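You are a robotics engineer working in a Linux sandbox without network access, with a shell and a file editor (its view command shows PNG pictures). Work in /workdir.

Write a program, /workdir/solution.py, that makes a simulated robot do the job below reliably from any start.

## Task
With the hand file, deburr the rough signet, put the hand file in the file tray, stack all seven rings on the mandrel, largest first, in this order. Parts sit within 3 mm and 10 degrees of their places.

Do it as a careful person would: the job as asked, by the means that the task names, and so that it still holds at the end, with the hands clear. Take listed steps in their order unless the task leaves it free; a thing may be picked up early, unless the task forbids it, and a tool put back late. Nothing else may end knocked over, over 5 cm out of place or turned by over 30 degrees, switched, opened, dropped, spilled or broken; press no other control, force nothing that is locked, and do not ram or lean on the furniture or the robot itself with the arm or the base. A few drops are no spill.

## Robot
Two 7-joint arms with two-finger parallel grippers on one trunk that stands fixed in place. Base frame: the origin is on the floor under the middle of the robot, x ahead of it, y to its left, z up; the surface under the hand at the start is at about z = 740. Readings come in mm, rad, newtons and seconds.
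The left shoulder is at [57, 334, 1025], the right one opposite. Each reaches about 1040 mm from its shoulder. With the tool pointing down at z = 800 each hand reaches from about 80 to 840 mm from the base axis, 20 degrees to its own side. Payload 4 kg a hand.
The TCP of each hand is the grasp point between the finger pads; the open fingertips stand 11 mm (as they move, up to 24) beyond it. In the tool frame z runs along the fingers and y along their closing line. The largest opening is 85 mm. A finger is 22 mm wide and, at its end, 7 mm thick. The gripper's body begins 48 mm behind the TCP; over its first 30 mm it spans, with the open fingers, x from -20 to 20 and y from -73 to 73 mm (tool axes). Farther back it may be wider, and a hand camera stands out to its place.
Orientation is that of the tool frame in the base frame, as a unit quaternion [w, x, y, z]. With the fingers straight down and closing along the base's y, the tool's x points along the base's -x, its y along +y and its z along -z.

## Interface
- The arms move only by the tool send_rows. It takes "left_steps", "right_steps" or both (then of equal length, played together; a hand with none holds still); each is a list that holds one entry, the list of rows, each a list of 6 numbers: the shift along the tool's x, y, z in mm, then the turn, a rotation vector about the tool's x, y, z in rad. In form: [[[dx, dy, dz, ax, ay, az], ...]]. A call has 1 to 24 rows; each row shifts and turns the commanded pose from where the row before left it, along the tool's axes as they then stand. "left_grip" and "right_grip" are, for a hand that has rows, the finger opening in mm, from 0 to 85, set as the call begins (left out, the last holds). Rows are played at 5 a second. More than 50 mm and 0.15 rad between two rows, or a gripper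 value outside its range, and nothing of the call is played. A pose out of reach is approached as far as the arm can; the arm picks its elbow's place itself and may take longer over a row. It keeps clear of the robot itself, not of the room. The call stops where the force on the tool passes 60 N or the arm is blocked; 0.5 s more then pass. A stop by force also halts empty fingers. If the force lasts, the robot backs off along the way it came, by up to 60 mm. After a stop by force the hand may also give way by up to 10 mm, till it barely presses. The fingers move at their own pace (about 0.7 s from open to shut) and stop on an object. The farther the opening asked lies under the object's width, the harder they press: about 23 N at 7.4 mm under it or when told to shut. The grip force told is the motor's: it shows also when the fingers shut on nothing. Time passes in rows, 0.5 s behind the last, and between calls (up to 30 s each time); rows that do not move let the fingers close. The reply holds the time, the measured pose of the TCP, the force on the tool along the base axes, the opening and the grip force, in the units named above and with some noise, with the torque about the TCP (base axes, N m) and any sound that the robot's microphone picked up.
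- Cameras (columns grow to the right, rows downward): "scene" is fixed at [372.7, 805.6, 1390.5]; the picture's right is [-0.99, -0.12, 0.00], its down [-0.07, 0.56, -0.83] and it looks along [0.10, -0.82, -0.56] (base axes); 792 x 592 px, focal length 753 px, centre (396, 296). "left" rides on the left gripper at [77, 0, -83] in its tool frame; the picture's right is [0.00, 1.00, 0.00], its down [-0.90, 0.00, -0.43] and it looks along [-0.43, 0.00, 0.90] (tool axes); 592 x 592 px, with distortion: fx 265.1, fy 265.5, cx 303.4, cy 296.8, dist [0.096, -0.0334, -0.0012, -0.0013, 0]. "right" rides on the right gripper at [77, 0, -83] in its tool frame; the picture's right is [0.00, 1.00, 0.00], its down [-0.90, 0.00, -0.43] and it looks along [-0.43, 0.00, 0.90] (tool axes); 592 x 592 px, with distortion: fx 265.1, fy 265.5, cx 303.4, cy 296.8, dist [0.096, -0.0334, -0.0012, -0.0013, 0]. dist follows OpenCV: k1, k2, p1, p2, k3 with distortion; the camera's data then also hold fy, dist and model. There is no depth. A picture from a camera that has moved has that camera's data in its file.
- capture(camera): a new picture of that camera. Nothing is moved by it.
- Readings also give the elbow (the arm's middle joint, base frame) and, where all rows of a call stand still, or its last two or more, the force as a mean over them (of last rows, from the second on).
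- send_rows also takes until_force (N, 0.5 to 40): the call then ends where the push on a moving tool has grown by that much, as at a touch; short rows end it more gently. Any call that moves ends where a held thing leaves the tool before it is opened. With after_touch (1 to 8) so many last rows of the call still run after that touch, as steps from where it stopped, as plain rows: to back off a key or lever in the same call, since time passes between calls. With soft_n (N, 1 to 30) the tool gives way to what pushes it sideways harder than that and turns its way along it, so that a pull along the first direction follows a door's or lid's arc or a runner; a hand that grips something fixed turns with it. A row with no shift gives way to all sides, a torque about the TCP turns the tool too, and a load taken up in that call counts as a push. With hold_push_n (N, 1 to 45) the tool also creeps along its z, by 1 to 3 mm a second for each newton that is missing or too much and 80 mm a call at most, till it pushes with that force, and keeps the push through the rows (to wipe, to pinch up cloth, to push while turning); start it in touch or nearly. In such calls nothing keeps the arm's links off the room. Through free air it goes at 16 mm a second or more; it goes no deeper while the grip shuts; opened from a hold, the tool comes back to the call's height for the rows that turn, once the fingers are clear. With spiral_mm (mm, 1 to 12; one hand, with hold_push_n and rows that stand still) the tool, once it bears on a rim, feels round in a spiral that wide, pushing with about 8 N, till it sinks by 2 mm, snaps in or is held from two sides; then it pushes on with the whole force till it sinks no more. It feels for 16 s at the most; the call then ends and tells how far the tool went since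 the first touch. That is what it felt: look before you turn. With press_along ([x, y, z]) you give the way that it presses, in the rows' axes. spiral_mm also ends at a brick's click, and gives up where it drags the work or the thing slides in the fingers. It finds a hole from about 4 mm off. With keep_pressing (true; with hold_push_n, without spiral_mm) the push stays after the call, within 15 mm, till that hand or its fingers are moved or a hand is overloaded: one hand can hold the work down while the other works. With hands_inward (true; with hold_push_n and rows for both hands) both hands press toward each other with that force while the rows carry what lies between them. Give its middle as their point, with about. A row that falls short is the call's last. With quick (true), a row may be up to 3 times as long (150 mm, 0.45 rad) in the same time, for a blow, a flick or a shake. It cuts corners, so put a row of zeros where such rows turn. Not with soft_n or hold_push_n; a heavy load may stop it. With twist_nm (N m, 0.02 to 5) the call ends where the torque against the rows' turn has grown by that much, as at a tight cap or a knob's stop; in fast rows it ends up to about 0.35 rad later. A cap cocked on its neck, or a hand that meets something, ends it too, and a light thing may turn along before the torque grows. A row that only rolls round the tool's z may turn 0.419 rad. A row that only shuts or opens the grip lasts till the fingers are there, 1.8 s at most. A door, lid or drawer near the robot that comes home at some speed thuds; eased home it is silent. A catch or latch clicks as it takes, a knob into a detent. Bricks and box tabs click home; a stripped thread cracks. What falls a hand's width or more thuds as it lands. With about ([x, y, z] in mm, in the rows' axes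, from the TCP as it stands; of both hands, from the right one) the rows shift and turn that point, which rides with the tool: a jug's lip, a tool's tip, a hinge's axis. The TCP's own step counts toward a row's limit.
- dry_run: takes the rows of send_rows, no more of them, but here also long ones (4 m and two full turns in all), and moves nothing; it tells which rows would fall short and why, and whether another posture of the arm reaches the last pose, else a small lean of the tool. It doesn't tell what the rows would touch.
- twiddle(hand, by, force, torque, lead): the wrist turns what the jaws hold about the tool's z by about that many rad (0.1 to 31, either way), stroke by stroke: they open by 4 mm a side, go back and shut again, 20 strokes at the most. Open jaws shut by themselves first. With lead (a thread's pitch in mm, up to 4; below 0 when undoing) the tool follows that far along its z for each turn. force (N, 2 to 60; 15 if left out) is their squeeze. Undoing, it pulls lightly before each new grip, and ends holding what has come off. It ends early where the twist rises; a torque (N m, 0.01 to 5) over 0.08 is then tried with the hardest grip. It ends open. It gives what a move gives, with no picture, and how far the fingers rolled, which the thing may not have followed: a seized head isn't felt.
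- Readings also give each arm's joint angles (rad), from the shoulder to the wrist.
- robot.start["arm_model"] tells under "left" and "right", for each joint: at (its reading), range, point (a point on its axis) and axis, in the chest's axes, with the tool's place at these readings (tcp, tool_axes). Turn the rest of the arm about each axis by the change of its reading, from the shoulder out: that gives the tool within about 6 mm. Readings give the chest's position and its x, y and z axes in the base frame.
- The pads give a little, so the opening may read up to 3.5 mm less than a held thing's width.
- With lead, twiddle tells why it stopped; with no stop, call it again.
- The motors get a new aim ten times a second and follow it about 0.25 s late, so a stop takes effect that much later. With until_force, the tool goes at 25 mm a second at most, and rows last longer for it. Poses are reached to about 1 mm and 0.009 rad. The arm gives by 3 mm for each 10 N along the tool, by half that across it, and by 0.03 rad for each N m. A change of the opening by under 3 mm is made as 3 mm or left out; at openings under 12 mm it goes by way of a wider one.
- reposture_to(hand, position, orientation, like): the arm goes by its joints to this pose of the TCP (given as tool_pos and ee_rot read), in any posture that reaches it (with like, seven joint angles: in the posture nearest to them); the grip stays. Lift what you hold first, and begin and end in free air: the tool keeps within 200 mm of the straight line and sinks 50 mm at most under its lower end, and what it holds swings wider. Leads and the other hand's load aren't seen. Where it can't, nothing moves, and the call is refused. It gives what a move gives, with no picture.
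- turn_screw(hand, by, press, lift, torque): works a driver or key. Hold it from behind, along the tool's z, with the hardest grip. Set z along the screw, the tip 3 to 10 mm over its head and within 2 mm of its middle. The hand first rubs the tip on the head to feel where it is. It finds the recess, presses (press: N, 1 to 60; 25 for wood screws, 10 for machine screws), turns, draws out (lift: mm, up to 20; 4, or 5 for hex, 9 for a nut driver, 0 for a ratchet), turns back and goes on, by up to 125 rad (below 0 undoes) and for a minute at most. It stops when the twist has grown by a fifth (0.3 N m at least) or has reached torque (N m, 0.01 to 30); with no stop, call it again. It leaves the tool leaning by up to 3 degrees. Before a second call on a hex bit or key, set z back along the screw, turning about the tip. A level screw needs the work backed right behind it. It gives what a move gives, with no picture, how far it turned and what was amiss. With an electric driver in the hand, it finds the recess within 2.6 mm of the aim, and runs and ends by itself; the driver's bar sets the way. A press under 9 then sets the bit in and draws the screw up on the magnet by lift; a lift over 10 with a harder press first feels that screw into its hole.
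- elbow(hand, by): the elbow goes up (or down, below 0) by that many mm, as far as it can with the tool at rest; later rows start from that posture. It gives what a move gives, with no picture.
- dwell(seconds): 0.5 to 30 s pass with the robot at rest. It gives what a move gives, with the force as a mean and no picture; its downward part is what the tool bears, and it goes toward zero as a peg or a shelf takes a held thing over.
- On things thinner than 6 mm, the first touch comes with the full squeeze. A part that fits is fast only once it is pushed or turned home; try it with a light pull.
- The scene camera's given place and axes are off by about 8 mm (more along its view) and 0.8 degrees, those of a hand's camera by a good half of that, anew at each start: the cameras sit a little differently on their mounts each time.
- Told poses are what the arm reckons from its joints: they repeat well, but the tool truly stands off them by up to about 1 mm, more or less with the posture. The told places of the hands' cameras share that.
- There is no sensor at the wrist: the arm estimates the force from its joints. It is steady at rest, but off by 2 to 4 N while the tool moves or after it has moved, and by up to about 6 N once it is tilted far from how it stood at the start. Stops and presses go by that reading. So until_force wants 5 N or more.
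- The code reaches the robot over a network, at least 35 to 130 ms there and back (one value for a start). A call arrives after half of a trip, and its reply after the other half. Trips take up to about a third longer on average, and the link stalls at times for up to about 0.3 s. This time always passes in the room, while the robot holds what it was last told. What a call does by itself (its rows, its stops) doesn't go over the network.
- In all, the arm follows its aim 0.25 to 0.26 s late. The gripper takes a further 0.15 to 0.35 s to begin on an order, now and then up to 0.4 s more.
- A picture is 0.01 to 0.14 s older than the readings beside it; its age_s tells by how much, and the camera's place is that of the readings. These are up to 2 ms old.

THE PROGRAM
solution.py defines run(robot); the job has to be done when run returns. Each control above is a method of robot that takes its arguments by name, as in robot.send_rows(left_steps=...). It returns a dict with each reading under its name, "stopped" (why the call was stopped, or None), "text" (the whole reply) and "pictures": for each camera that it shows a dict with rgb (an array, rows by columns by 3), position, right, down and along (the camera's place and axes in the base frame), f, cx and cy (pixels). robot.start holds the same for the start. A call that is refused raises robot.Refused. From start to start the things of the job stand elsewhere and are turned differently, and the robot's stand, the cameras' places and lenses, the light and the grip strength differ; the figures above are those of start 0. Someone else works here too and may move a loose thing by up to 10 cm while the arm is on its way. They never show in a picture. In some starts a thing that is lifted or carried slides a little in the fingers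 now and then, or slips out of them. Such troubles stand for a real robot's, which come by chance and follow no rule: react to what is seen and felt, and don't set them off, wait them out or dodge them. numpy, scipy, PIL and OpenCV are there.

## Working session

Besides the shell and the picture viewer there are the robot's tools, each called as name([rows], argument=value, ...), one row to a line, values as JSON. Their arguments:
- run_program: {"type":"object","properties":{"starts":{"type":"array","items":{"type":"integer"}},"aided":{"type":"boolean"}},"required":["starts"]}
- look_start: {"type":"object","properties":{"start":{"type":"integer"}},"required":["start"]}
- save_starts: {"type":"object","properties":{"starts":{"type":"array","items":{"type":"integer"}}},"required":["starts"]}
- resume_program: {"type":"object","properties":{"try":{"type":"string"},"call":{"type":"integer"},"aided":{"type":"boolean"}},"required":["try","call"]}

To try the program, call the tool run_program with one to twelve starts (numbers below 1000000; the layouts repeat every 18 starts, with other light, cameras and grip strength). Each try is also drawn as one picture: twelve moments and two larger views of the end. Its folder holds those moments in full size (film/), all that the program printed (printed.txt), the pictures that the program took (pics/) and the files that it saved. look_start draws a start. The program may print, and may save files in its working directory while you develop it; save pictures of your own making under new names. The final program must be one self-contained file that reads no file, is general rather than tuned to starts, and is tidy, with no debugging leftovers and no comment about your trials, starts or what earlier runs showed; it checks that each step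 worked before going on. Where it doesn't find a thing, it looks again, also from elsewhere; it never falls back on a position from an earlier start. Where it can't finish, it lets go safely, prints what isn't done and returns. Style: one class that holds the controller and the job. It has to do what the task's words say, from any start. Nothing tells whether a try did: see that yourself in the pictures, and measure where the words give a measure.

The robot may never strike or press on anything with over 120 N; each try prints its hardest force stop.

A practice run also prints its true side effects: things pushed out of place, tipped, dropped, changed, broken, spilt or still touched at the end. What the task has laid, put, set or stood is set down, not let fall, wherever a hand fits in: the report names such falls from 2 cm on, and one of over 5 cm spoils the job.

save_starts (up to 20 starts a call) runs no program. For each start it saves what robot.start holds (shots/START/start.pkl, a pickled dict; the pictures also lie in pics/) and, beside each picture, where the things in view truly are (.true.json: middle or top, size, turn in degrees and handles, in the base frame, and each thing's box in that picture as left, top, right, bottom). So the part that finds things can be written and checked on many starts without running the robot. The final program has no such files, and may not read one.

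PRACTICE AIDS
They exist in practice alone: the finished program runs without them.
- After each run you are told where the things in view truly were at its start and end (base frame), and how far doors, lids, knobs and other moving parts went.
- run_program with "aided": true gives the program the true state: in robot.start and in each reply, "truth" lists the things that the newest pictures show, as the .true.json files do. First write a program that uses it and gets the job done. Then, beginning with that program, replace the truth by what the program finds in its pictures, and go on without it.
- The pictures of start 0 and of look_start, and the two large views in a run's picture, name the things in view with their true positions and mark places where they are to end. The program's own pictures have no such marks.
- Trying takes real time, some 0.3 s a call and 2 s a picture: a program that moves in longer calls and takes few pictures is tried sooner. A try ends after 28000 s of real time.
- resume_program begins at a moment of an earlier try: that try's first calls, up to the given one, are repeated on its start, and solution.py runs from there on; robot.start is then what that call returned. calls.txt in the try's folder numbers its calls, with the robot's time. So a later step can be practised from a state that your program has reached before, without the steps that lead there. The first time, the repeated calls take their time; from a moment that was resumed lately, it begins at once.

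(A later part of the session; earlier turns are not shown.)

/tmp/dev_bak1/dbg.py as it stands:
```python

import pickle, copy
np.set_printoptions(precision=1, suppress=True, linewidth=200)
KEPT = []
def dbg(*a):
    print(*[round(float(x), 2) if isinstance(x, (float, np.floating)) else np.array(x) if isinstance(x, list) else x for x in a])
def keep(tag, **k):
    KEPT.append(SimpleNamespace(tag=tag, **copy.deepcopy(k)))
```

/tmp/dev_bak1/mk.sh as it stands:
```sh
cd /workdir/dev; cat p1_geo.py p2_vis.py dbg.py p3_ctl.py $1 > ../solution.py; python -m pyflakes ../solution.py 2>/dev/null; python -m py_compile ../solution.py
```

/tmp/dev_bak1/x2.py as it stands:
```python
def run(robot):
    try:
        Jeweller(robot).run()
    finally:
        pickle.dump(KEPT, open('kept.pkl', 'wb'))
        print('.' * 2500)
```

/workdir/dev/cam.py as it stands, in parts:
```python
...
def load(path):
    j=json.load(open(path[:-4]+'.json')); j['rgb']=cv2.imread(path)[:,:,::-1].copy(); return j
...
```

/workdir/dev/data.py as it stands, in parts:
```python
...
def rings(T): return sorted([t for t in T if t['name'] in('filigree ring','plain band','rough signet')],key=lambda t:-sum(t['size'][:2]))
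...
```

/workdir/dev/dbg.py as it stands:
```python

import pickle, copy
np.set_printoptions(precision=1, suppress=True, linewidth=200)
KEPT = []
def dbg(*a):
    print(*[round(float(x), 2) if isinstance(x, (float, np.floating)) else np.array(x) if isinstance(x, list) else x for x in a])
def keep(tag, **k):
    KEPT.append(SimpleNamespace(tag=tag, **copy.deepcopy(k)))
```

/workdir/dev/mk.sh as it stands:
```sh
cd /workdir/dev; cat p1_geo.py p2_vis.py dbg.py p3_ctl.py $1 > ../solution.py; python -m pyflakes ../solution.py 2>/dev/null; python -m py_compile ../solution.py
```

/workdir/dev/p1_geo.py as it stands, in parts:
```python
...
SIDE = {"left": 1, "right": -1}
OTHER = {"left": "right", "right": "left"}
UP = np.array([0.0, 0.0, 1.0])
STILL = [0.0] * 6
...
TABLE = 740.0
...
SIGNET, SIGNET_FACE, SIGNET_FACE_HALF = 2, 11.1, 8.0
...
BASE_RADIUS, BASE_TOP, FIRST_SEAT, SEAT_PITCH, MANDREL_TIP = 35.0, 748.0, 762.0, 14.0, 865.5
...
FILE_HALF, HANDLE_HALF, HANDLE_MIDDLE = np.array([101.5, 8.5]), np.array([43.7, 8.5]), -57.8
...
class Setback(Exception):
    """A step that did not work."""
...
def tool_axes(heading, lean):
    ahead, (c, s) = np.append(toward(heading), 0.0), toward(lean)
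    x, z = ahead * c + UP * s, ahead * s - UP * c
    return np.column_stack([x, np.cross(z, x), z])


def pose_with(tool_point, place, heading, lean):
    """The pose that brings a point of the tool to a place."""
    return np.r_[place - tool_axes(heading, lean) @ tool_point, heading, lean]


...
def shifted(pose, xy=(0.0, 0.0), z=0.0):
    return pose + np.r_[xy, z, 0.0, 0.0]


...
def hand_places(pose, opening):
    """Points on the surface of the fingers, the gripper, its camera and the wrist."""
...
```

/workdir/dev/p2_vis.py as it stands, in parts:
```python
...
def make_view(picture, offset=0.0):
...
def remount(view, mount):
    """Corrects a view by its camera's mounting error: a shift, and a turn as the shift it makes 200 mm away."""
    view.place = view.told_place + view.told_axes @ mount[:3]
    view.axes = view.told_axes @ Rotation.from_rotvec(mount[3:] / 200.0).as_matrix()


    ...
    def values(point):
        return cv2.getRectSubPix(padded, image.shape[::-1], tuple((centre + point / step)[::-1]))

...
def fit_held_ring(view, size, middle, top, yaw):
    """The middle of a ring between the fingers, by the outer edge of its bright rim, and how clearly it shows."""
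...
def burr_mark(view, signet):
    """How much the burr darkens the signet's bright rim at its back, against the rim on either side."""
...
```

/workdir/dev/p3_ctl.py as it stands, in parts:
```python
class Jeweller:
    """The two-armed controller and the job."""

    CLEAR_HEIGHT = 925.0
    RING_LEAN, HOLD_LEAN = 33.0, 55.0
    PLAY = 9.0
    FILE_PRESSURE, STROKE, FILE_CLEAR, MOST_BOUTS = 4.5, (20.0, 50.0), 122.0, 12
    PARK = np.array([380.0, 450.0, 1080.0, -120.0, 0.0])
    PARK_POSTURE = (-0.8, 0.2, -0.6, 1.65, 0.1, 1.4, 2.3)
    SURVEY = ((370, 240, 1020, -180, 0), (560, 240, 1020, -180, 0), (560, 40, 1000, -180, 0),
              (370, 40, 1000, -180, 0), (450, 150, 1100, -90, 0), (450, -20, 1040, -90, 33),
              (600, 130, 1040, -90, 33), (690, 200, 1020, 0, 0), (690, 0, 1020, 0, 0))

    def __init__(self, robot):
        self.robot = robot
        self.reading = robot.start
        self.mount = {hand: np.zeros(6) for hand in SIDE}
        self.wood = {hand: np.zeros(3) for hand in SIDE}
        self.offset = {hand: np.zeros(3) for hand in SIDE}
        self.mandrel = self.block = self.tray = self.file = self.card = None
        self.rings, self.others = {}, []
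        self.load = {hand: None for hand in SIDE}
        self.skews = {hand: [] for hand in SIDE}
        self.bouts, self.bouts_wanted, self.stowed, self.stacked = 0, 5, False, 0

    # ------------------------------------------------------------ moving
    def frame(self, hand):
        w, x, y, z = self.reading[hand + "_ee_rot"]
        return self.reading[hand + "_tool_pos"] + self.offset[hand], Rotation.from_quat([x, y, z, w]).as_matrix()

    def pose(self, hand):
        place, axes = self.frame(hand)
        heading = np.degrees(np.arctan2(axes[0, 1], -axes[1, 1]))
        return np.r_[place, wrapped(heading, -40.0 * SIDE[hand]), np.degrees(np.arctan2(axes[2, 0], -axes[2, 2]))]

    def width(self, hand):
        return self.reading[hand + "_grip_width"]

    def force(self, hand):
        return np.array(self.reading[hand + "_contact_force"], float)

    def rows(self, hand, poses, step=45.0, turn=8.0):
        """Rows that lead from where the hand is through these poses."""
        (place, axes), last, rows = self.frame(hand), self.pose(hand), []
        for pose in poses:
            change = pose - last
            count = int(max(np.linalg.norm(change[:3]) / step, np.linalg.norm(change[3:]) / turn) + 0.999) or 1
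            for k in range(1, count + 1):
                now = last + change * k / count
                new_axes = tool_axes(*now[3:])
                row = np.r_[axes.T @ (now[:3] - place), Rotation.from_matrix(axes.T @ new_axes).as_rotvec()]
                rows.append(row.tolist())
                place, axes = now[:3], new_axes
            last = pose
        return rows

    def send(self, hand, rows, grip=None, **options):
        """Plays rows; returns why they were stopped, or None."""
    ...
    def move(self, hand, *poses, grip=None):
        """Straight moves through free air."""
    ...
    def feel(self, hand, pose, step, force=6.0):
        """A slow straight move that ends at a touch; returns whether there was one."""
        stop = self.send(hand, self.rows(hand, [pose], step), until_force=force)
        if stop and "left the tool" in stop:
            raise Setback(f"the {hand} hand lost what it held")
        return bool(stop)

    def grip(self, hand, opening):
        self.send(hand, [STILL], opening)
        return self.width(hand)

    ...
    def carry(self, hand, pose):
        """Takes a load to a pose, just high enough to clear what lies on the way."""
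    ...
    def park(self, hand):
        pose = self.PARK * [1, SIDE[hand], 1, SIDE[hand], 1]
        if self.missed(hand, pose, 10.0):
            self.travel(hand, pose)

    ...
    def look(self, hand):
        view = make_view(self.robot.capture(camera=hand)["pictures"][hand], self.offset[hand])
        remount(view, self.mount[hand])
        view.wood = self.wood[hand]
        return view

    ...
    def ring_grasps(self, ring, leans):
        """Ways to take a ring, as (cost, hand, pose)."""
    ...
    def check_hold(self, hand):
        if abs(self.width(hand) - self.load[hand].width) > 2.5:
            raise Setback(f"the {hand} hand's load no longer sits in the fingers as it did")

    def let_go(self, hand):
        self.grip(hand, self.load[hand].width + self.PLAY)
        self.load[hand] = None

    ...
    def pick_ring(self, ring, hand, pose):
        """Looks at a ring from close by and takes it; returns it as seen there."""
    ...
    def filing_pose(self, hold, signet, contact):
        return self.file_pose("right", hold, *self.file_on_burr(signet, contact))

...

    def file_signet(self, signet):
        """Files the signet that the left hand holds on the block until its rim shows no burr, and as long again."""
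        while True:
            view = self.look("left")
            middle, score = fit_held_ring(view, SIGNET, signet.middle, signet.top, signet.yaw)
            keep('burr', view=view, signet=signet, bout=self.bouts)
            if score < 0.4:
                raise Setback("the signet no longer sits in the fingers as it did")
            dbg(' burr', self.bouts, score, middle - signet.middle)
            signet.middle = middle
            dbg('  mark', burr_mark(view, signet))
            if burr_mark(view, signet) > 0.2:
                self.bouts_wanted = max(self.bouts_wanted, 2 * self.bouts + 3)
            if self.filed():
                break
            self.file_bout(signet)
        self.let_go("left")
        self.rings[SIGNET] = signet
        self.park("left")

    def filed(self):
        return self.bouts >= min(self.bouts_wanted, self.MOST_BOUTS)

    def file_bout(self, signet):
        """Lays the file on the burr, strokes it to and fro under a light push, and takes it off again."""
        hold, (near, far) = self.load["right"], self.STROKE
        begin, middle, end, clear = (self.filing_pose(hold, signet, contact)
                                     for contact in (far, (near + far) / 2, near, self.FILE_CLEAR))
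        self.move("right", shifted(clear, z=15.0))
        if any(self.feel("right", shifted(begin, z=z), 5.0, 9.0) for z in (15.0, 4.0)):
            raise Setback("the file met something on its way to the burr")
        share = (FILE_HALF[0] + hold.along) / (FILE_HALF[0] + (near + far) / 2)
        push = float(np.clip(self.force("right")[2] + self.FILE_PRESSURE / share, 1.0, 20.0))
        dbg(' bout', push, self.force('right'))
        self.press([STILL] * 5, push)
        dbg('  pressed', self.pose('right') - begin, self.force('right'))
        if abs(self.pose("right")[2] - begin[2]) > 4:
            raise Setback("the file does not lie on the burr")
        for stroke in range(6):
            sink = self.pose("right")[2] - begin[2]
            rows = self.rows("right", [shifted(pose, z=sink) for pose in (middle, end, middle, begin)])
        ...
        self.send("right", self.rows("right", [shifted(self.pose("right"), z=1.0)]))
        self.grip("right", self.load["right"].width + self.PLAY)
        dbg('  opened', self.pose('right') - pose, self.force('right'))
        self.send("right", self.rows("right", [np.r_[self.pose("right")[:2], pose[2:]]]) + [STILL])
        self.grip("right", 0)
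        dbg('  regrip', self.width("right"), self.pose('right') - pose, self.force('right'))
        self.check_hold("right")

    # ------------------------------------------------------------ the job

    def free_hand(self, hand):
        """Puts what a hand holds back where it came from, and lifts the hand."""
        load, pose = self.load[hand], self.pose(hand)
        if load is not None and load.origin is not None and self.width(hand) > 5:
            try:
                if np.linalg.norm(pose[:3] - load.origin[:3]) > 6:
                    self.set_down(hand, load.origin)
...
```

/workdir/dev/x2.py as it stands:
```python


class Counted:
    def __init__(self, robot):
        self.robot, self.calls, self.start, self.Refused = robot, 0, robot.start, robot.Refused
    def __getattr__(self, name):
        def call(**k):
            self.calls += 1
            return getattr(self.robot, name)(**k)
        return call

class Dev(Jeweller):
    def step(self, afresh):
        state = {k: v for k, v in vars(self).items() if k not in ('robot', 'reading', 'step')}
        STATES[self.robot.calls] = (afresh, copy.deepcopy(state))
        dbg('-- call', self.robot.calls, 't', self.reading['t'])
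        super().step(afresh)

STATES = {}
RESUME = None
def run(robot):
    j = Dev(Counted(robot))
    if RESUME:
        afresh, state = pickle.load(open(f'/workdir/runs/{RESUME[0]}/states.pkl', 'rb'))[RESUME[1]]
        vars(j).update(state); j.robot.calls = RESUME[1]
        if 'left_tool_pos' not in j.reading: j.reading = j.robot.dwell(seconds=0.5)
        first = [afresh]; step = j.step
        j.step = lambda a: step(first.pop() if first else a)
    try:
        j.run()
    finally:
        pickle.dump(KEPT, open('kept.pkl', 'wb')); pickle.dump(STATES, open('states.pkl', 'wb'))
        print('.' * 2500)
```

```bash
cd /workdir && python - <<'EOF'
import re
p='dev/p3_ctl.py'
s=open(p).read()

s=s.replace('''    FILE_PRESSURE, STROKE, FILE_CLEAR, MOST_BOUTS = 4.5, (20.0, 50.0), 122.0, 12
''','''    FILE_PRESSURE, STROKE, FILE_CLEAR = 4.5, (20.0, 50.0), 122.0
    BOUT, MOST_STROKES = 14, 84
''')
s=s.replace('''        self.bouts, self.bouts_wanted, self.stowed, self.stacked = 0, 5, False, 0
''','''        self.burr_shows, self.strokes, self.strokes_wanted = True, 0, 2 * self.BOUT
        self.stowed, self.stacked = False, 0
''')
s=s.replace('''    def rows(self, hand, poses, step=45.0, turn=8.0):
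        """Rows that lead from where the hand is through these poses."""
        (place, axes), last, rows = self.frame(hand), self.pose(hand), []
''','''    def rows(self, hand, poses, step=45.0, turn=8.0, start=None):
        """Rows that lead through these poses, from where the hand is or else from a given start."""
        (place, axes), last, rows = self.frame(hand), self.pose(hand), []
        if start is not None:
            place, axes, last = start[:3], tool_axes(*start[3:]), start
''')
a=s.index('    def file_signet(self, signet):')
b=s.index('    # ------------------------------------------------------------ the job')
s=s[:a]+'''    def file_signet(self, signet):
        """Files the signet that the left hand holds on the block until its rim shows no burr, and one bout more."""
        while True:
            view = self.look("left")
            middle, score = fit_held_ring(view, SIGNET, signet.middle, signet.top, signet.yaw)
            keep('burr', view=view, signet=signet, bout=self.strokes)
            if score < 0.4:
                raise Setback("the signet no longer sits in the fingers as it did")
            dbg(' burr', self.strokes, score, middle - signet.middle)
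            signet.middle = middle
            dbg('  mark', burr_mark(view, signet))
            self.burr_shows = burr_mark(view, signet) > 0.2
            if self.burr_shows:
                self.strokes_wanted = min(self.strokes + 2 * self.BOUT, self.MOST_STROKES)
            if self.filed():
                break
            self.file_bout(signet)
        self.let_go("left")
        self.rings[SIGNET] = signet
        self.park("left")

    def filed(self):
        return self.strokes >= self.strokes_wanted

    def file_bout(self, signet):
        """Lays the file on the burr, strokes it to and fro under a light push, and takes it off again."""
        hold, (near, far) = self.load["right"], self.STROKE
        begin, middle, end, clear = (self.filing_pose(hold, signet, contact)
                                     for contact in (far, (near + far) / 2, near, self.FILE_CLEAR))
        self.move("right", shifted(clear, z=15.0))
        if any(self.feel("right", shifted(begin, z=z), 5.0, 9.0) for z in (15.0, 4.0)):
            raise Setback("the file met something on its way to the burr")
        share = (FILE_HALF[0] + hold.along) / (FILE_HALF[0] + (near + far) / 2)
        push = float(np.clip(self.force("right")[2] + self.FILE_PRESSURE / share, 1.0, 20.0))
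        dbg(' bout', push, self.force('right'))
        start = np.r_[self.pose("right")[:2], begin[2:]]
        self.press([STILL] * 5, push)
        dbg('  pressed', self.pose('right') - begin, self.force('right'))
        if abs(self.pose("right")[2] - begin[2]) > 5:
            raise Setback("the file does not lie on the burr")
        for to_go in reversed(range(min(self.BOUT, self.strokes_wanted - self.strokes))):
            self.press([STILL, *self.rows("right", [middle, end, middle, begin], start=start), STILL], push)
            self.strokes, start = self.strokes + 1, begin
            dbg('  stroked', self.pose('right') - begin, self.force('right'), self.width('right'), self.width('left'))
            if not to_go or hand_places(self.pose("right"), hold.width)[:, 2].min() < TABLE + 3:
                start = self.regrip_file(begin)
        self.move("right", shifted(self.pose("right"), z=15.0), shifted(clear, z=15.0))

    def press(self, rows, push):
        """Plays rows with the right hand bearing straight down."""
        stop = self.send("right", rows, hold_push_n=push, press_along=(self.frame("right")[1].T @ -UP).tolist())
        if stop:
            raise Setback(f"the filing was stopped: {stop}")
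        self.check_hold("left")

    def regrip_file(self, level):
        """Strokes work the handle up between the pads: this takes it anew, at the height of the given pose."""
        here = self.pose("right")
        ease, lift = (self.rows("right", [shifted(here, z=z)]) for z in (3.0, 9.0))
        self.send("right", ease + [STILL] * 4 + lift + [STILL] * 2, self.load["right"].width + self.PLAY)
        dbg('  opened', self.pose('right') - level, self.force('right'))
        grasp = np.r_[here[:2], level[2:]]
        self.send("right", self.rows("right", [grasp]) + [STILL])
        self.grip("right", 0)
        dbg('  regrip', self.width("right"), self.pose('right') - level, self.force('right'))
        self.check_hold("right")
        return grasp

'''+s[b:]
open(p,'w').write(s)
x=open('dev/x2.py').read()
x=x.replace("RESUME = None","RESUME = ('031_start2', 71)")
open('dev/x2.py','w').write(x)
EOF
sh dev/mk.sh x2.py; grep -n "RESUME =" dev/x2.py
```

```text
20:RESUME = ('031_start2', 71)
```

resume_program(try="031_start2", call=71, aided=true)

```text
start 2: the program ran to its end; ended at 494 s after 237 calls; force stops 0; side effects: none; picture: runs/032_start2/film.png
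truly, at the start (base frame, mm): hand file middle [537.0, -173.0, 748.0], turned -164.0 degrees; rough signet middle [350.0, 134.0, 745.0], turned 168.0 degrees; file tray top [380.0, -110.0, 744.0], turned -90.0 degrees; filigree ring middle [487.0, -252.0, 745.0], turned 13.0 degrees; filigree ring middle [608.0, -6.0, 745.0], turned 64.0 degrees; filigree ring middle [541.0, 2.0, 745.0], turned -121.0 degrees; plain band middle [657.0, -82.0, 745.0], turned -32.0 degrees; filigree ring middle [567.0, 86.0, 745.0], turned -30.0 degrees; filigree ring middle [663.0, -1.0, 745.0], turned 43.0 degrees; brooch case middle [470.0, 215.0, 754.0], turned -84.0 degrees; tin middle [570.0, 215.0, 752.0], turned -90.0 degrees; teal box lid flap middle [510.0, 289.0, 741.0], turned to 0.0 degrees (shut 90.0, open 0.0); teal box lid middle [510.0, 390.0, 741.0], turned to 0.0 degrees (shut 90.0, open 0.0); file tray middle [380.0, -110.0, 747.0], turned -90.0 degrees; teal box left lid wing middle [629.0, 387.0, 741.0], turned to 0.0 degrees (shut 90.0, open 0.0); teal box right lid wing middle [391.0, 387.0, 741.0], turned to 0.0 degrees (shut 90.0, open 0.0)
truly, at the end (base frame, mm): hand file middle [381.0, -110.0, 752.0], turned -90.0 degrees; rough signet middle [585.0, -91.0, 796.0], turned -91.0 degrees; file tray top [380.0, -110.0, 744.0], turned -90.0 degrees; filigree ring middle [585.0, -90.0, 767.0], turned 8.0 degrees; filigree ring middle [585.0, -90.0, 782.0], turned 58.0 degrees; filigree ring middle [585.0, -90.0, 810.0], turned -115.0 degrees; plain band middle [585.0, -90.0, 824.0], turned -51.0 degrees; filigree ring middle [585.0, -90.0, 838.0], turned -35.0 degrees; filigree ring middle [585.0, -90.0, 852.0], turned 26.0 degrees; file tray middle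 [380.0, -110.0, 747.0], turned -90.0 degrees; casket lid middle [525.0, -475.0, 756.0], turned -2.0 degrees; teal box right lid wing middle [391.0, 387.0, 741.0], turned to 0.0 degrees (shut 90.0, open 0.0); teal box back wall middle [510.0, 496.0, 741.0], turned to -0.0 degrees (shut 90.0, open 0.0); teal box lid middle [510.0, 390.0, 741.0], turned to 0.0 degrees (shut 90.0, open 0.0); teal box lid flap middle [510.0, 289.0, 741.0], turned to 0.0 degrees (shut 90.0, open 0.0); velvet liner middle [520.0, -588.0, 754.0], turned 1.0 degrees
truly, parts that move: teal box lid flap turns from 90 (shut) to 0 (open) degrees: 0 at the start, 0 to 0 on the way, 0 at the end; teal box lid turns from 90 (shut) to 0 (open) degrees: 0 at the start, 0 to 0 on the way, 0 at the end; teal box left lid wing turns from 90 (shut) to 0 (open) degrees: 0 at the start, 0 to 0 on the way, 0 at the end; teal box right lid wing turns from 90 (shut) to 0 (open) degrees: 0 at the start, 0 to 0 on the way, 0 at the end; teal box right back ear turns from 90 (shut) to 0 (open) degrees: 0 at the start, 0 to 0 on the way, 0 at the end; teal box back wall turns from 90 (shut) to 0 (open) degrees: -0 at the start, -0 to -0 on the way, -0 at the end; teal box right side turns from 90 (shut) to 0 (open) degrees: 0 at the start, 0 to 0 on the way, 0 at the end; teal box left back ear turns from 90 (shut) to 0 (open) degrees: 0 at the start, 0 to 0 on the way, 0 at the end
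................................................................................................................................................................................................................................................................................................................................................................................................................................................................................................................................................................................................................................................................................................................................................................................................................................................................................................................................................................................................................................................................................................................................................................................................................................................................................................................................................................................................................................................................................................................................................................................................................................................................................................................................................................................................................................................................................................................................................................................................................................................................................................................................................................................................................................................................................................................................................................................................................................................................................................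...................................................................................................
```

```bash
cd /workdir && grep -v '^\.\.\.' runs/032_start2/printed.txt | cut -c1-200 | head -130
```

```text
-- call 71 t 112.7
filing [ 606.9 -263.2  765.8   15.4    0. ] -42.0 180 0.0
 file 0.98 [3.3 0.8] 0.21 [ 0.   0.8 -0.2  1.4  0.2  1.   0. ]
 grip 17.2 0.2 30.0 [-0.1 -0.4 -0.7  0.1 -0. ]
 seen [-0.   0.6  1.   0.2  0.1  0.1  0.1] [0.3 1.1] -0.0 [-0.2  1.4 -1.2  2.  -0.6 -0.5  1.9]
 grip 23.2 -0.3 29.7 [ 0.1  0.1 -0.5 -0.2 -0.3]
 burr 0 0.83 [0.4 0. ]
  mark 0.29
 bout 10.62 [-0.3  0.   0.3]
  pressed [ 0.7  0.6 -1.3 -0.2 -0.3] [-4.3  1.9 11.8]
  stroked [ 1.4  2.3 -2.3 -0.3 -0.4] [-1.2  3.4  9. ] 17.2 23.2
  stroked [ 1.3  2.9 -3.7  0.1 -0.3] [-1.3  4.7  9.2] 17.2 23.2
  stroked [ 1.   2.3 -5.2  0.2 -0. ] [-2.   2.6  8.1] 17.2 23.2
  opened [ 0.4 -0.6  1.6  0.1  0. ] [-0.5 -0.2  0. ]
  regrip 17.2 [ 1.1  2.3  0.4 -0.3 -0. ] [-0.2 -0.6  0. ]
  stroked [ 1.3  3.  -1.3 -0.1 -0.2] [-1.4  3.8  9.5] 17.2 23.2
  stroked [ 1.3  2.4 -3.2  0.1  0.1] [-2.1  2.9  9.7] 17.2 23.2
  stroked [ 1.6  2.3 -5.1 -0.1  0. ] [0.  1.5 8.4] 17.2 23.2
  opened [ 0.4  0.2  2.7 -0.2 -0. ] [ 0.7  0.6 -1.3]
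  regrip 17.2 [ 1.6  2.  -0.5 -0.2 -0. ] [ 1.1 -0.1  0.2]
  stroked [ 0.6  2.7 -2.2  0.2 -0.1] [0.1 3.5 8. ] 17.2 23.2
  stroked [-0.1  2.7 -3.9  0.3 -0.1] [-2.9  3.1  8.3] 17.2 23.2
  stroked [-0.2  3.1 -5.6  0.2 -0.1] [-2.4  3.3  7.8] 17.2 23.2
  opened [-0.4 -0.1  1.6 -0.2 -0.1] [ 1.2 -1.3 -0.4]
  regrip 17.2 [-0.3  3.6  0.4  0.2  0.4] [ 0.4 -0.4 -0.2]
  stroked [ 1.2  1.7 -1.3  0.2 -0.2] [0.1 2.5 9.3] 17.2 23.2
  stroked [ 1.4  2.8 -3.   0.2 -0.1] [-1.4  3.7  9. ] 17.2 23.2
  stroked [ 1.6  3.4 -4.7  0.5 -0.1] [-1.   4.5  9.6] 17.2 23.2
  opened [ 0.2 -0.2  2.   0.5 -0. ] [ 0.1 -0.5  0.8]
  regrip 17.2 [ 2.   3.8  0.4 -0.6 -0. ] [0.  0.  0.4]
  stroked [ 0.6  2.8 -1.7 -0.4 -0.2] [-0.8  4.1  9.3] 17.2 23.2
  stroked [ 0.7  2.7 -3.3 -0.4 -0.1] [-0.4  1.6  8.7] 17.2 23.2
  opened [-0.6  0.4  3.8 -0.3 -0. ] [-0.1 -0.6 -0.6]
  regrip 17.6 [ 1.5  2.1  0.1  0.2 -0. ] [ 0.3 -0.1  0.8]
 burr 14 0.85 [0.  0.2]
  mark -0.06
 bout 11.22 [ 0.1 -0.3  0.9]
  pressed [ 0.7  0.4  0.2 -0.2 -0.3] [-3.1 -0.2 11.5]
  stroked [ 0.9  2.1 -1.4  0.  -0.7] [-2.1  2.2  9.1] 17.2 23.2
  stroked [ 0.8  2.7 -3.5  0.1 -0.5] [-0.4  3.7  8.7] 17.2 23.2
  stroked [ 0.9  2.7 -5.  -0.1 -0.4] [-2.2  3.5 10.7] 17.2 23.2
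  opened [-0.1 -0.3  1.4 -0.1 -0.4] [ 2.1  0.3 -0.2]
  regrip 17.2 [ 1.1  3.4 -0.3 -0.1 -0. ] [0.2 0.7 0.4]
  stroked [ 0.6  2.8 -2.5 -0.1 -0.3] [-2.3  3.6  9.4] 17.2 23.2
  stroked [ 0.9  3.1 -4.5 -0.1 -0.3] [-1.1  3.   9.3] 17.2 23.2
  opened [ 0.1  0.4  2.  -0.1 -0.3] [-0.2 -0.2  0.3]
  regrip 17.2 [ 0.8  3.4 -0.2 -0.1  0.3] [0.3 0.3 1.4]
  stroked [ 1.   3.2 -2.3  0.2  0.3] [-2.4  2.9 10.6] 17.2 23.2
  stroked [ 0.5  3.6 -4.7  0.2  0.2] [0.1 3.4 9.6] 17.2 23.2
  opened [-0.2  0.2  2.2  0.1  0.1] [-0.3 -0.8  0.2]
  regrip 17.2 [ 0.4  3.6  0.1 -0.3  0.1] [ 0.1 -1.   0.4]
  stroked [ 0.7  2.8 -2.5  0.1 -0.2] [0.5 3.5 7.1] 17.2 23.2
  stroked [ 1.1  3.7 -5.1  0.2  0.1] [ 0.7  3.6 10.5] 17.2 23.2
  opened [ 0.7 -0.3  1.4 -0.1  0.1] [-0.2 -0.5 -0.2]
  regrip 17.2 [ 0.7  4.   0.2 -0.1  0. ] [ 0.1 -1.2  1.2]
  stroked [-0.3  3.2 -1.8  0.1 -0.1] [-2.1  2.4  9.4] 17.2 23.2
  stroked [ 0.3  3.6 -4.7  0.  -0.3] [-0.7  3.4  8.7] 17.2 23.2
  opened [-0.7  0.7  2.4  0.   0.2] [-0.5  0.4 -0.4]
  regrip 17.2 [ 0.7  3.4  0.3  0.1 -0.2] [ 0.8 -0.3 -0.5]
  stroked [ 1.2  2.2 -3.   0.2 -0.4] [0.6 3.4 8.2] 17.2 23.2
  stroked [ 0.9  2.5 -6.7 -0.1 -0.3] [-0.4  2.   8.1] 17.2 23.2
  opened [ 0.6 -0.3 -0.  -0.2 -0.2] [ 0.2 -0.5 -0.3]
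  regrip 17.2 [0.8 2.9 0.3 0.4 0.2] [0.5 0.7 0.2]
  stroked [-0.4  3.7 -4.7  0.3 -0.3] [-1.2  3.3  8.4] 17.2 23.2
  opened [-0.6  0.5  2.5  0.3  0.1] [-1.1 -0.9 -1. ]
  regrip 17.2 [ 0.   4.   0.3 -0.2  0.2] [-0.2 -1.2  1.4]
 burr 28 0.84 [0. 0.]
  mark -0.06
-- call 166 t 260.7
stow right [380.1 -65.6 769.8  90.1   0. ]
 set True [ 0.6  0.4 -0.6  0.1  0.4] [-0.1 -1.4  1.7] 17.2
 stowed (array([-20.2,   1. ]), np.float64(179.81963785306118))
 file 1.0 [-0.4 -0.1] -0.08 [ 0.5  0.6 -0.4  1.8  0.2  0.6  0.6]
 grip 17.2 0.2 30.3 [-0.3 -0.1 -0.6  0.3 -0.4]
stow left [379.7 -64.4 771.6 -89.9  12. ]
 set True [ 0.3 -0.1 -0.6 -0.1 -0.1] [0.2 0.4 0.9] 17.2
 stowed (array([0.9, 0.6]), np.float64(179.93753385080714))
-- call 193 t 301.2
stack 0 right [ 485.9 -258.5  767.9   80.    33. ] 75.0
 seen [ 1.   0.3  0.1 -0.1 -0.1  0.   0.1] [0.5 0.4] -0.0 [-0.7  0.8 -0.7  2.  -0.2  0.5  1.8]
 grip 27.2 0.5 29.7 [-0.1 -0.6  0.1  0.3 -0. ]
 inhand 27.2 0.66 [-0.5 -1.4] base 0.52 [-0.1  0.7] [-0.2  0.7 -0.6  1.6 -0.3  0.6  1.3]
 seat True -0.2 [ 0.5 -1. ] [ 1.7 -1.2  0.9] 27.2
-- call 208 t 328.3
stack 1 left [605.5   1.2 767.9 -70.   33. ] -75.0
 seen [ 1.   0.8  0.  -0.1 -0.  -0. ] [-0.7 -0.2] 0.0 [ 0.   0.9 -0.5  1.6 -0.2  0.4  1.1]
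 grip 25.6 0.36 29.9 [-0.   0.2  0.9  0.  -0.1]
 inhand 25.6 0.66 [0.  0.8] base 0.58 [-0.4  0. ] [ 0.2  0.8 -0.5  1.4 -0.1  0.6  0.9]
 seat True 0.9 [ 0.4 -0.6] [0.6 1.3 1. ] 25.6
-- call 223 t 354.4
stack 2 right [ 491.6 -103.3  781.9  -71.8   33. ] 90.0
 seen [ 1.   0.3  0.  -0.   0. ] [ 0.4 -1.2] 0.07 [ 0.9  0.9  0.2  1.5  0.4  1.1 -2.3]
 grip 23.2 -0.3 29.9 [-0.5  0.2 -0.2  0.  -0. ]
 inhand 23.2 0.66 [-1.  -0.8] base 0.52 [ 0.1 -0.5] [-0.5  1.2 -1.4  1.4  0.8  1.   0.8]
 seat True 1.4 [0.3 0.3] [3.1 1.6 0.7] 23.2
-- call 240 t 389.6
stack 3 left [539.4   9.5 767.9 -80.   33. ] -75.0
 seen [1.  1.  0.1 0.1] [-0.4 -0. ] -0.0 [-0.   0.9 -0.6  1.7 -0.2  0.3  1.3]
 grip 22.8 0.44 29.9 [ 0.3 -0.  -0.1  0.1 -0.1]
 inhand 22.8 0.59 [-0.5 -0.5] base 0.69 [-0.3  0.7] [ 0.3  0.8 -0.4  1.4 -0.2  0.6  1. ]
 seat True 0.7 [-0.5 -0.1] [-1.6  1.5  0.1] 22.8
-- call 255 t 414.4
stack 4 right [657.3 -88.2 767.9  90.   33. ] 75.0
 seen [1.  0.5 0. ] [ 0.9 -0.3] -0.0 [-0.4  1.4 -1.3  1.2  0.8  1.   0.9]
 grip 20.4 -0.7 29.5 [ 0.   0.3 -0.2  0.   0. ]
 inhand 20.4 0.45 [-0.  -0.6] base 0.56 [0.4 1.3] [-0.5  1.1 -1.3  1.6  0.8  0.8  0.4]
 seat True 0.4 [ 0.  -0.3] [ 0.4 -1.1  0.7] 20.4
-- call 270 t 438.8
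stack 5 right [566.   79.8 767.9  80.   33. ] 75.0
 seen [1.  0.9] [ 0.2 -0.1] 0.0 [-0.1  1.2 -1.1  1.5  0.9  0.6  0.3]
 grip 19.6 0.22 29.2 [-0.   0.6  0.1 -0.1 -0.1]
 inhand 19.6 0.49 [-0.4 -0.9] base 0.54 [-0.4 -0.1] [-0.5  1.1 -1.3  1.6  0.8  0.8  0.5]
 seat True 0.9 [ 0.8 -0.3] [-0.1  0.9  0. ] 19.6
-- call 284 t 459.1
stack 6 left [658.7   6.3 767.9 -60.   33. ] -75.0
 seen [1.] [-0.3 -0.2] 0.0 [ 0.1  0.9 -0.4  1.5 -0.2  0.4  1. ]
 grip 17.6 -0.44 29.9 [ 0.2 -0.1 -0.2  0.3 -0.1]
 inhand 17.6 0.47 [-0.5 -0.9] base 0.54 [-0.3  0.4] [ 0.2  0.8 -0.4  1.4 -0.2  0.6  1. ]
 seat True 0.9 [-0.9 -0.2] [-2.5  2.3  0.5] 17.6
-- call 299 t 481.8
 stowed (array([0.5, 0.6]), np.float64(179.94363151565085))
The job is done.
```

```bash
cd /workdir && for d in runs/03*_start* runs/02[6-9]*_start*; do echo -n "$d: "; grep -E '^  mark' $d/printed.txt | awk '{printf "%s ", $2}'; echo; done; cat dev/plan_test.py
```

```text
runs/030_start11: 0.5 
runs/031_start1: 0.47 0.45 0.01 -0.02 -0.01 -0.02 0.04 -0.07 
runs/031_start12: 0.36 0.38 0.15 0.07 0.03 0.0 0.12 
runs/031_start16: 
runs/031_start2: 0.36 0.37 -0.1 0.02 -0.05 0.04 -0.02 -0.05 0.04 
runs/031_start3: 0.47 0.31 0.2 -0.12 -0.09 0.05 0.12 -0.09 0.11 0.06 
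runs/031_start5: 0.61 0.24 0.33 0.01 -0.02 0.03 0.12 
runs/031_start6: 0.6 0.27 -0.07 -0.14 -0.21 0.07 
runs/031_start9: 0.47 0.6 0.58 0.39 0.08 -0.05 -0.04 0.05 -0.27 0.02 0.07 0.04 
runs/032_start2: 0.29 -0.06 -0.06 
runs/026_start17: 
runs/027_start4: 
runs/028_start17: 
runs/028_start4: 
runs/029_start0: 0.59 0.6 0.22 -0.09 -0.02 -0.16 -0.16 -0.13 
runs/029_start11: 0.54 0.56 0.14 0.02 0.05 0.03 
runs/029_start15: 0.33 0.26 -0.01 -0.03 -0.02 -0.02 
runs/029_start9: 0.52 0.66 0.13 
import json,glob,sys,time
src=''.join(open('/workdir/dev/'+f).read() for f in ('p1_geo.py','p2_vis.py','dbg.py','p3_ctl.py')); exec(src)
def world(n,rng=None):
    T={}
    for f in glob.glob(f'/workdir/shots/{n}/pics/*.true.json'):
        for t in json.load(open(f))['things']:
            if 'centre' in t: T[(t['name'],tuple(t['centre']))]=t
    T=list(T.values()); get=lambda s:[t for t in T if t['name']==s]
    j=Jeweller(SimpleNamespace(start={})); 
    M=np.array(get('brooch case')[0]['centre'][:2])+[115,-305]
    j.mandrel=solid(M,BASE_TOP,radius=35); j.block=solid(M-[101,0],BLOCK_TOP,BLOCK_HALF)
    t=get('file tray')[0]; j.tray=solid(t['centre'][:2],TRAY_TOP,TRAY_HALF,t['yaw'])
    t=get('hand file')[0]; j.file=lying_file(t['centre'][:2],TABLE,t['yaw'])
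    R=sorted([t for t in T if t['name'] in('filigree ring','plain band','rough signet')],key=lambda t:-sum(t['size'][:2]))
    j.rings={k:ring_at(k,t['centre'][:2],TABLE,t['yaw']*(k==2)) for k,t in enumerate(R)}
    j.card=np.array([max(M[0]+110,max(r.middle[0] for r in j.rings.values())+35,j.file.middle[0]+abs(101*toward(j.file.yaw)[0])+15),0]); j.others=[solid(M+[-15,305],770,radius=34),solid(M+[-115,305],770,radius=34)]
    return j
def mock(j,log):
    def pick_ring(ring,hand,pose):
        p=in_tool(pose,np.append(ring.middle,ring.floor)); j.load[hand]=SimpleNamespace(size=ring.size,point=p,outline=p[None],turn=ring.yaw-pose[3],lean=pose[4]); del j.rings[ring.size]
        log.append(f'{hand[0].upper()}{ring.size}({pose[3]:.0f}/{pose[4]:.0f})'); return ring
    def set_down(hand,pose): j.load[hand]=None; log.append(f'>{pose[3]:.0f}'+('B' if pose[2]>777 else 'T'))
    def thread(hand,h): j.load[hand]=None; log.append(f'>M{h:.0f}'); j.stacked+=1
    def pick_file(hand,pose,hold): j.load[hand]=hold; j.file=None; log.append(f'{hand[0].upper()}F({pose[3]:.0f}/{pose[4]:.0f},{hold.along:.0f},{hold.back})')
    def file_signet(s): j.bouts=5; j.load['left']=None; j.rings[2]=s; log.append(f'lane{s.yaw:.0f},{s.middle[0]-j.block.middle[0]:.0f}')
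    j.pick_ring,j.set_down,j.thread,j.pick_file,j.file_signet=pick_ring,set_down,thread,pick_file,file_signet
    j.park=j.travel=j.carry=lambda *a,**k:None
    def look(): j.file=lying_file(j.tray.middle,TRAY_FLOOR,j.tray.yaw); log.append('tray')
    j.look_into_tray=look
    for _ in range(30):
        if not j.undone(): return
        j.step(False)
    raise Setback('loop')
if __name__=='__main__':
    dbg=lambda *a:None
    for n in map(int,sys.argv[1:] or range(18)):
        j=world(n); log=[]; t=time.time()
        try: mock(j,log)
        except Setback as e: log.append('FAIL '+str(e))
        print(n,j.mandrel.middle,f'{time.time()-t:.0f}s',*log)grep: runs/026_start17/printed.txt: No such file or directory
```

```bash
cd /workdir && grep -B2 -E 'left the tool|lost what|no longer sits' runs/*/printed.txt | cut -c1-190 | tail -70
```

```text
runs/007_start1/printed.txt-right t 47.0 to [467.3  98.5 965.5] err [-0.87  0.74 -0.3 ] [0.0019 0.0007 0.0001] F [-0.8, -0.7, -0.7] w 23.2 40.3 []
runs/007_start1/printed.txt-right t 51.8 to [ 520. -100.  950.] err [-0.2 -0.5  0.8] [-0.0055 -0.0059 -0.0015] F [1.1, 1.0, -0.3] w 23.2 41.0 []
runs/007_start1/printed.txt:STOP stopped in row 13 (right hand): the held thing left the tool; the commanded pose is now the measured one
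--
runs/011_start4/printed.txt-right t 33.7 to [454.6  27.7 764.8] err [ 3.39 -2.57  9.8 ] [-0.0091 -0.0133 -0.0008] F [0.1, -6.3, 16.9] w 40.7 [0.663, 0.841, -0.12, 1.525, 0.148, 0.78, 0.058]
runs/011_start4/printed.txt:STOP stopped in row 3 (right hand): the held thing left the tool; the commanded pose is now the measured one
--
runs/023_start0/printed.txt-  File "solution.py", line 544, in move
runs/023_start0/printed.txt-    raise Setback(f"the {hand} hand was stopped: {stop}")
runs/023_start0/printed.txt:<run_path>.Setback: the left hand was stopped: stopped in row 5 (left hand): the held thing left the tool; the commanded pose is now the measured one
--
runs/031_start1/printed.txt-  opened [ 1.1  1.4 -6.6  0.5 -0. ] [ 0.7  0.9 -1.7]
runs/031_start1/printed.txt-  regrip 17.3 [ 0.5 -0.  -3.6 -0.5 -0.4] [ 0.4 -0.9 -2.2]
runs/031_start1/printed.txt:Setback: the right hand was stopped: stopped in row 4 (right hand): the held thing left the tool; the commanded pose is now the measured one.
--
runs/031_start1/printed.txt- file 1.0 [-0.4 -0.1] -0.07 [-0.2  0.8 -0.6  1.6  0.4  0.7  0.5]
runs/031_start1/printed.txt- grip 17.3 0.3 41.4 [ 0.5  0.4 -0.1  0.  -0.1]
runs/031_start1/printed.txt:Setback: the right hand was stopped: stopped in row 5 (right hand): the held thing left the tool; the commanded pose is now the measured one.
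--
runs/031_start16/printed.txt- file 1.0 [-0.6 -0.2] -0.19 [ 0.1  1.  -0.4  1.2 -0.1  0.9  1.3]
runs/031_start16/printed.txt- grip 17.1 0.1 41.6 [ 0.3  0.5 -0.2  0.3  0.3]
runs/031_start16/printed.txt:Setback: the right hand was stopped: stopped in row 12 (right hand): the held thing left the tool; the commanded pose is now the measured one.
--
runs/031_start2/printed.txt- burr 3 0.85 [0. 0.]
runs/031_start2/printed.txt-  mark 0.04
runs/031_start2/printed.txt:Setback: the right hand lost what it held.
--
runs/031_start2/printed.txt-  opened [ 1.3  1.3 -4.6 -0.2 -0. ] [-0.7  0.5  0.8]
runs/031_start2/printed.txt-  regrip 17.2 [ 0.2 -0.4 -3.6 -0.2 -0.1] [ 0.3 -0.8 -0.1]
runs/031_start2/printed.txt:Setback: the right hand was stopped: stopped in row 4 (right hand): the held thing left the tool; the commanded pose is now the measured one.
--
runs/031_start2/printed.txt- seen [ 1.   0.2  0.   0.  -0.1] [ 0.7 -1.2] 1.12 [ 1.1  0.9  0.5  1.6  0.2  0.9 -2. ]
runs/031_start2/printed.txt- grip 23.2 -0.3 29.8 [0.5 0.2 0.4 0.2 0.1]
runs/031_start2/printed.txt:Setback: the right hand was stopped: stopped in row 13 (right hand): the held thing left the tool; the commanded pose is now the measured one.
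--
runs/031_start5/printed.txt- file 1.0 [1.5 0.1] -0.07 [ 0.2  0.6 -0.   1.7  0.   0.8  1.4]
runs/031_start5/printed.txt- grip 17.3 0.3 31.1 [-0.7 -0.2  0.   0.   0. ]
runs/031_start5/printed.txt:Setback: the right hand was stopped: stopped in row 23 (right hand): the held thing left the tool; the commanded pose is now the measured one.
--
runs/031_start5/printed.txt-  opened [ 0.8  2.1 -5.5  0.1  0.2] [ 1.1  1.4 -2.1]
runs/031_start5/printed.txt-  regrip 17.3 [-0.2  0.1 -3.4  0.1 -0.4] [ 0.8  0.7 -2. ]
runs/031_start5/printed.txt:Setback: the right hand was stopped: stopped in row 4 (right hand): the held thing left the tool; the commanded pose is now the measured one.
```

```bash
cd /workdir && python - <<'EOF'
p='dev/p3_ctl.py'
s=open(p).read()
s=s.replace("BOUT, MOST_STROKES = 14, 84","BOUT, MOST_STROKES = 18, 90")
s=s.replace('''        here = self.pose("right")
        ease, lift = (self.rows("right", [shifted(here, z=z)]) for z in (3.0, 9.0))
        self.send("right", ease + [STILL] * 4 + lift + [STILL] * 2, self.load["right"].width + self.PLAY)
''','''        lift = self.rows("right", [shifted(self.pose("right"), z=5.5)]) + [STILL]
        self.send("right", lift)
        here = self.pose("right")
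        dbg('  eased', here - level, self.force('right'))
        self.send("right", [STILL] * 4 + lift, self.load["right"].width + self.PLAY)
''')
open(p,'w').write(s)
EOF
cat dev/top.py; cat dev/off.py; python - <<'EOF'
import json,glob
f=sorted(glob.glob('/workdir/shots/2/pics/*.true.json'))[0]
print(open(f).read()[:900])
EOF
```

```text
exec(open('/workdir/dev/off.py').read())
ims=[]
for a in sys.argv[1:]:
    run,call=a.split(':'); j,V=survey_at(run,int(call)); V=V[-18:]
    P=grid(j.mandrel.middle+[-40,-20],[150,190],0.6); c=mosaic(V,at_height(P,751.)); im=np.clip(np.exp(np.nan_to_num(c)+np.array([5.2,5.0,4.7])),0,255).astype(np.uint8)[::-1,::-1].copy()
    px=lambda p:(int((P[-1,-1,1]-p[1])/0.6),int((P[-1,-1,0]-p[0])/0.6))
    for r in j.rings.values(): cv2.putText(im,str(r.size),px(r.middle),0,0.4,(0,255,0),1)
    f=j.file; cv2.putText(im,f'{a} '+(f'pitch {f.pitch} floor {f.floor:.0f}' if f else 'no file'),(4,14),0,0.5,(0,255,0),1)
    ims.append(im)
while len(ims)%2: ims.append(np.zeros_like(ims[0]))
cv2.imwrite('/tmp/a.png',np.vstack([np.hstack(ims[i:i+2]) for i in range(0,len(ims),2)])[...,::-1])
import json,glob,sys,time,pickle
from PIL import Image
exec(''.join(open('/workdir/dev/'+f).read() for f in ('p1_geo.py','p2_vis.py','dbg.py','p3_ctl.py')))
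np.set_printoptions(precision=2,suppress=True,linewidth=200)
def load_views(run,hand,first=0,n=9):
    out=[]
    for f in sorted(glob.glob(f'/workdir/runs/{run}/pics/*_{hand}.png'))[1:][first:first+n]:
        p=json.load(open(f[:-4]+'.json')); p['rgb']=np.array(Image.open(f).convert('RGB')); out.append(make_view(p))
    return out
def prep(V):
    m,a=calibrate(V); w=np.nanmedian(mosaic(V, at_height(grid([560, 40], 130, 4), TABLE)), axis=(0, 1))
    for v in V: v.wood=w
    return m,a
def survey_at(run,call):
    """Views of the survey in the step that begins at this call, and the controller's state after it."""
    S=pickle.load(open(f'/workdir/runs/{run}/states.pkl','rb')); later=[c for c in S if c>call]; end=min(later) if later else 10**6
    j=Jeweller(SimpleNamespace(start={})); vars(j).update(S[end if later else call][1]); V=[]
    caps=[int(l.split()[0]) for l in open(f'/workdir/runs/{run}/calls.txt') if 'capture' in l]
    for n,f in zip(caps,sorted(glob.glob(f'/workdir/runs/{run}/pics/*.png'),key=lambda f:int(f.split('/')[-1].split('_')[0]))[3:]):
        hand=f[:-4].split('_')[-1]
        if call<n<=end:
            p=json.load(open(f[:-4]+'.json')); p['rgb']=np.array(Image.open(f).convert('RGB')); v=make_view(p,j.offset[hand]); remount(v,j.mount[hand]); v.wood=j.wood[hand]; V.append(v)
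    return j,V
{"time_s": 0.0, "things": [{"name": "hand file", "centre": [537.0, -173.0, 748.0], "size": [203.0, 17.0, 17.0], "yaw": -164.0, "tilt": 0, "foot_top_z": [740.0, 757.0], "box": [-12, 163, 98, 308]}, {"name": "rough signet", "centre": [350.0, 134.0, 745.0], "size": [24.0, 23.0, 11.0], "yaw": 168.0, "tilt": 0, "foot_top_z": [740.0, 751.0], "box": [245, 63, 267, 96]}, {"name": "file tray", "top": [380.0, -110.0, 744.0], "size": [242.0, 62.0], "yaw": -90.0}, {"name": "filigree ring", "centre": [487.0, -252.0, 745.0], "size": [27.0, 27.0, 11.0], "yaw": 13.0, "tilt": 0, "foot_top_z": [740.0, 751.0]}, {"name": "filigree ring", "centre": [608.0, -6.0, 745.0], "size": [26.0, 25.0, 11.0], "yaw": 64.0, "tilt": 0, "foot_top_z": [740.0, 751.0], "box": [171, 280, 191, 298]}, {"name": "filigree ring", "centre": [541.0, 2.0, 745.0], "size": [23.0, 22.0, 11.0], "yaw": -121.0, "tilt": 0, "foot_top_z": [740.
```

```bash
cd /workdir && sed -i "s/^RESUME = .*/RESUME = None/" dev/x2.py && cat > dev/x3.py <<'EOF'

class Dropper(Jeweller):
    drop = False
    def look(self, hand):
        r = self.robot.capture(camera=hand)
        view = make_view(r["pictures"][hand], self.offset[hand]); remount(view, self.mount[hand]); view.wood = self.wood[hand]
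        view.truth = r.get("truth")
        return view
    def send(self, hand, rows, grip=None, **o):
        if self.drop and len(rows) > 5:
            self.drop = False
            k = int(self.rng.integers(len(rows) // 3, len(rows) - 1))
            Jeweller.send(self, hand, rows[:k]); at = self.pose(hand)
            Jeweller.send(self, hand, rows[k:k + 3] + [STILL] * 4, self.width(hand) + 5)
            dbg('dropped', self.load[hand].size, at, at[:2] - self.mandrel.middle)
            self.load[hand] = None
            raise Setback('drop')
        return Jeweller.send(self, hand, rows, grip, **o)
    def map_table(self, views):
        keep('survey', views=views, state={k: v for k, v in vars(self).items() if k not in ('robot', 'reading')})
        T = {tuple(t['centre']): t for v in views for t in v.truth or [] if 'centre' in t and t['name'] in ('filigree ring', 'plain band', 'rough signet')}
        for t in T.values(): dbg('   true', t['size'], np.array(t['centre']) - np.r_[self.mandrel.middle, 0], t['tilt'], t['yaw'])
        Jeweller.map_table(self, views)

def run(robot):
    j = Dropper(robot); j.rng = np.random.default_rng(int(robot.start['left_tool_pos'][0] * 10))
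    try:
        j.step(True)
        for k in range(7):
            try:
                ring = j.rings[k]
                cost, hand, pose = min(j.ring_grasps(ring, [33.0]), key=lambda g: g[0])
                j.park(OTHER[hand]); j.pick_ring(ring, hand, pose); load = j.load[hand]
                j.drop = True
                j.carry(hand, pose_with(load.point, np.append(j.mandrel.middle, MANDREL_TIP + 10), -75.0 * SIDE[hand], load.lean))
            except (Setback, ValueError, KeyError) as e:
                dbg('  ', e); j.drop = False
                for hand in SIDE: j.free_hand(hand)
        j.step(True)
    finally:
        pickle.dump(KEPT, open('kept.pkl', 'wb')); print('.' * 2500)
EOF
sh dev/mk.sh x3.py
```

```text
(no output)
```

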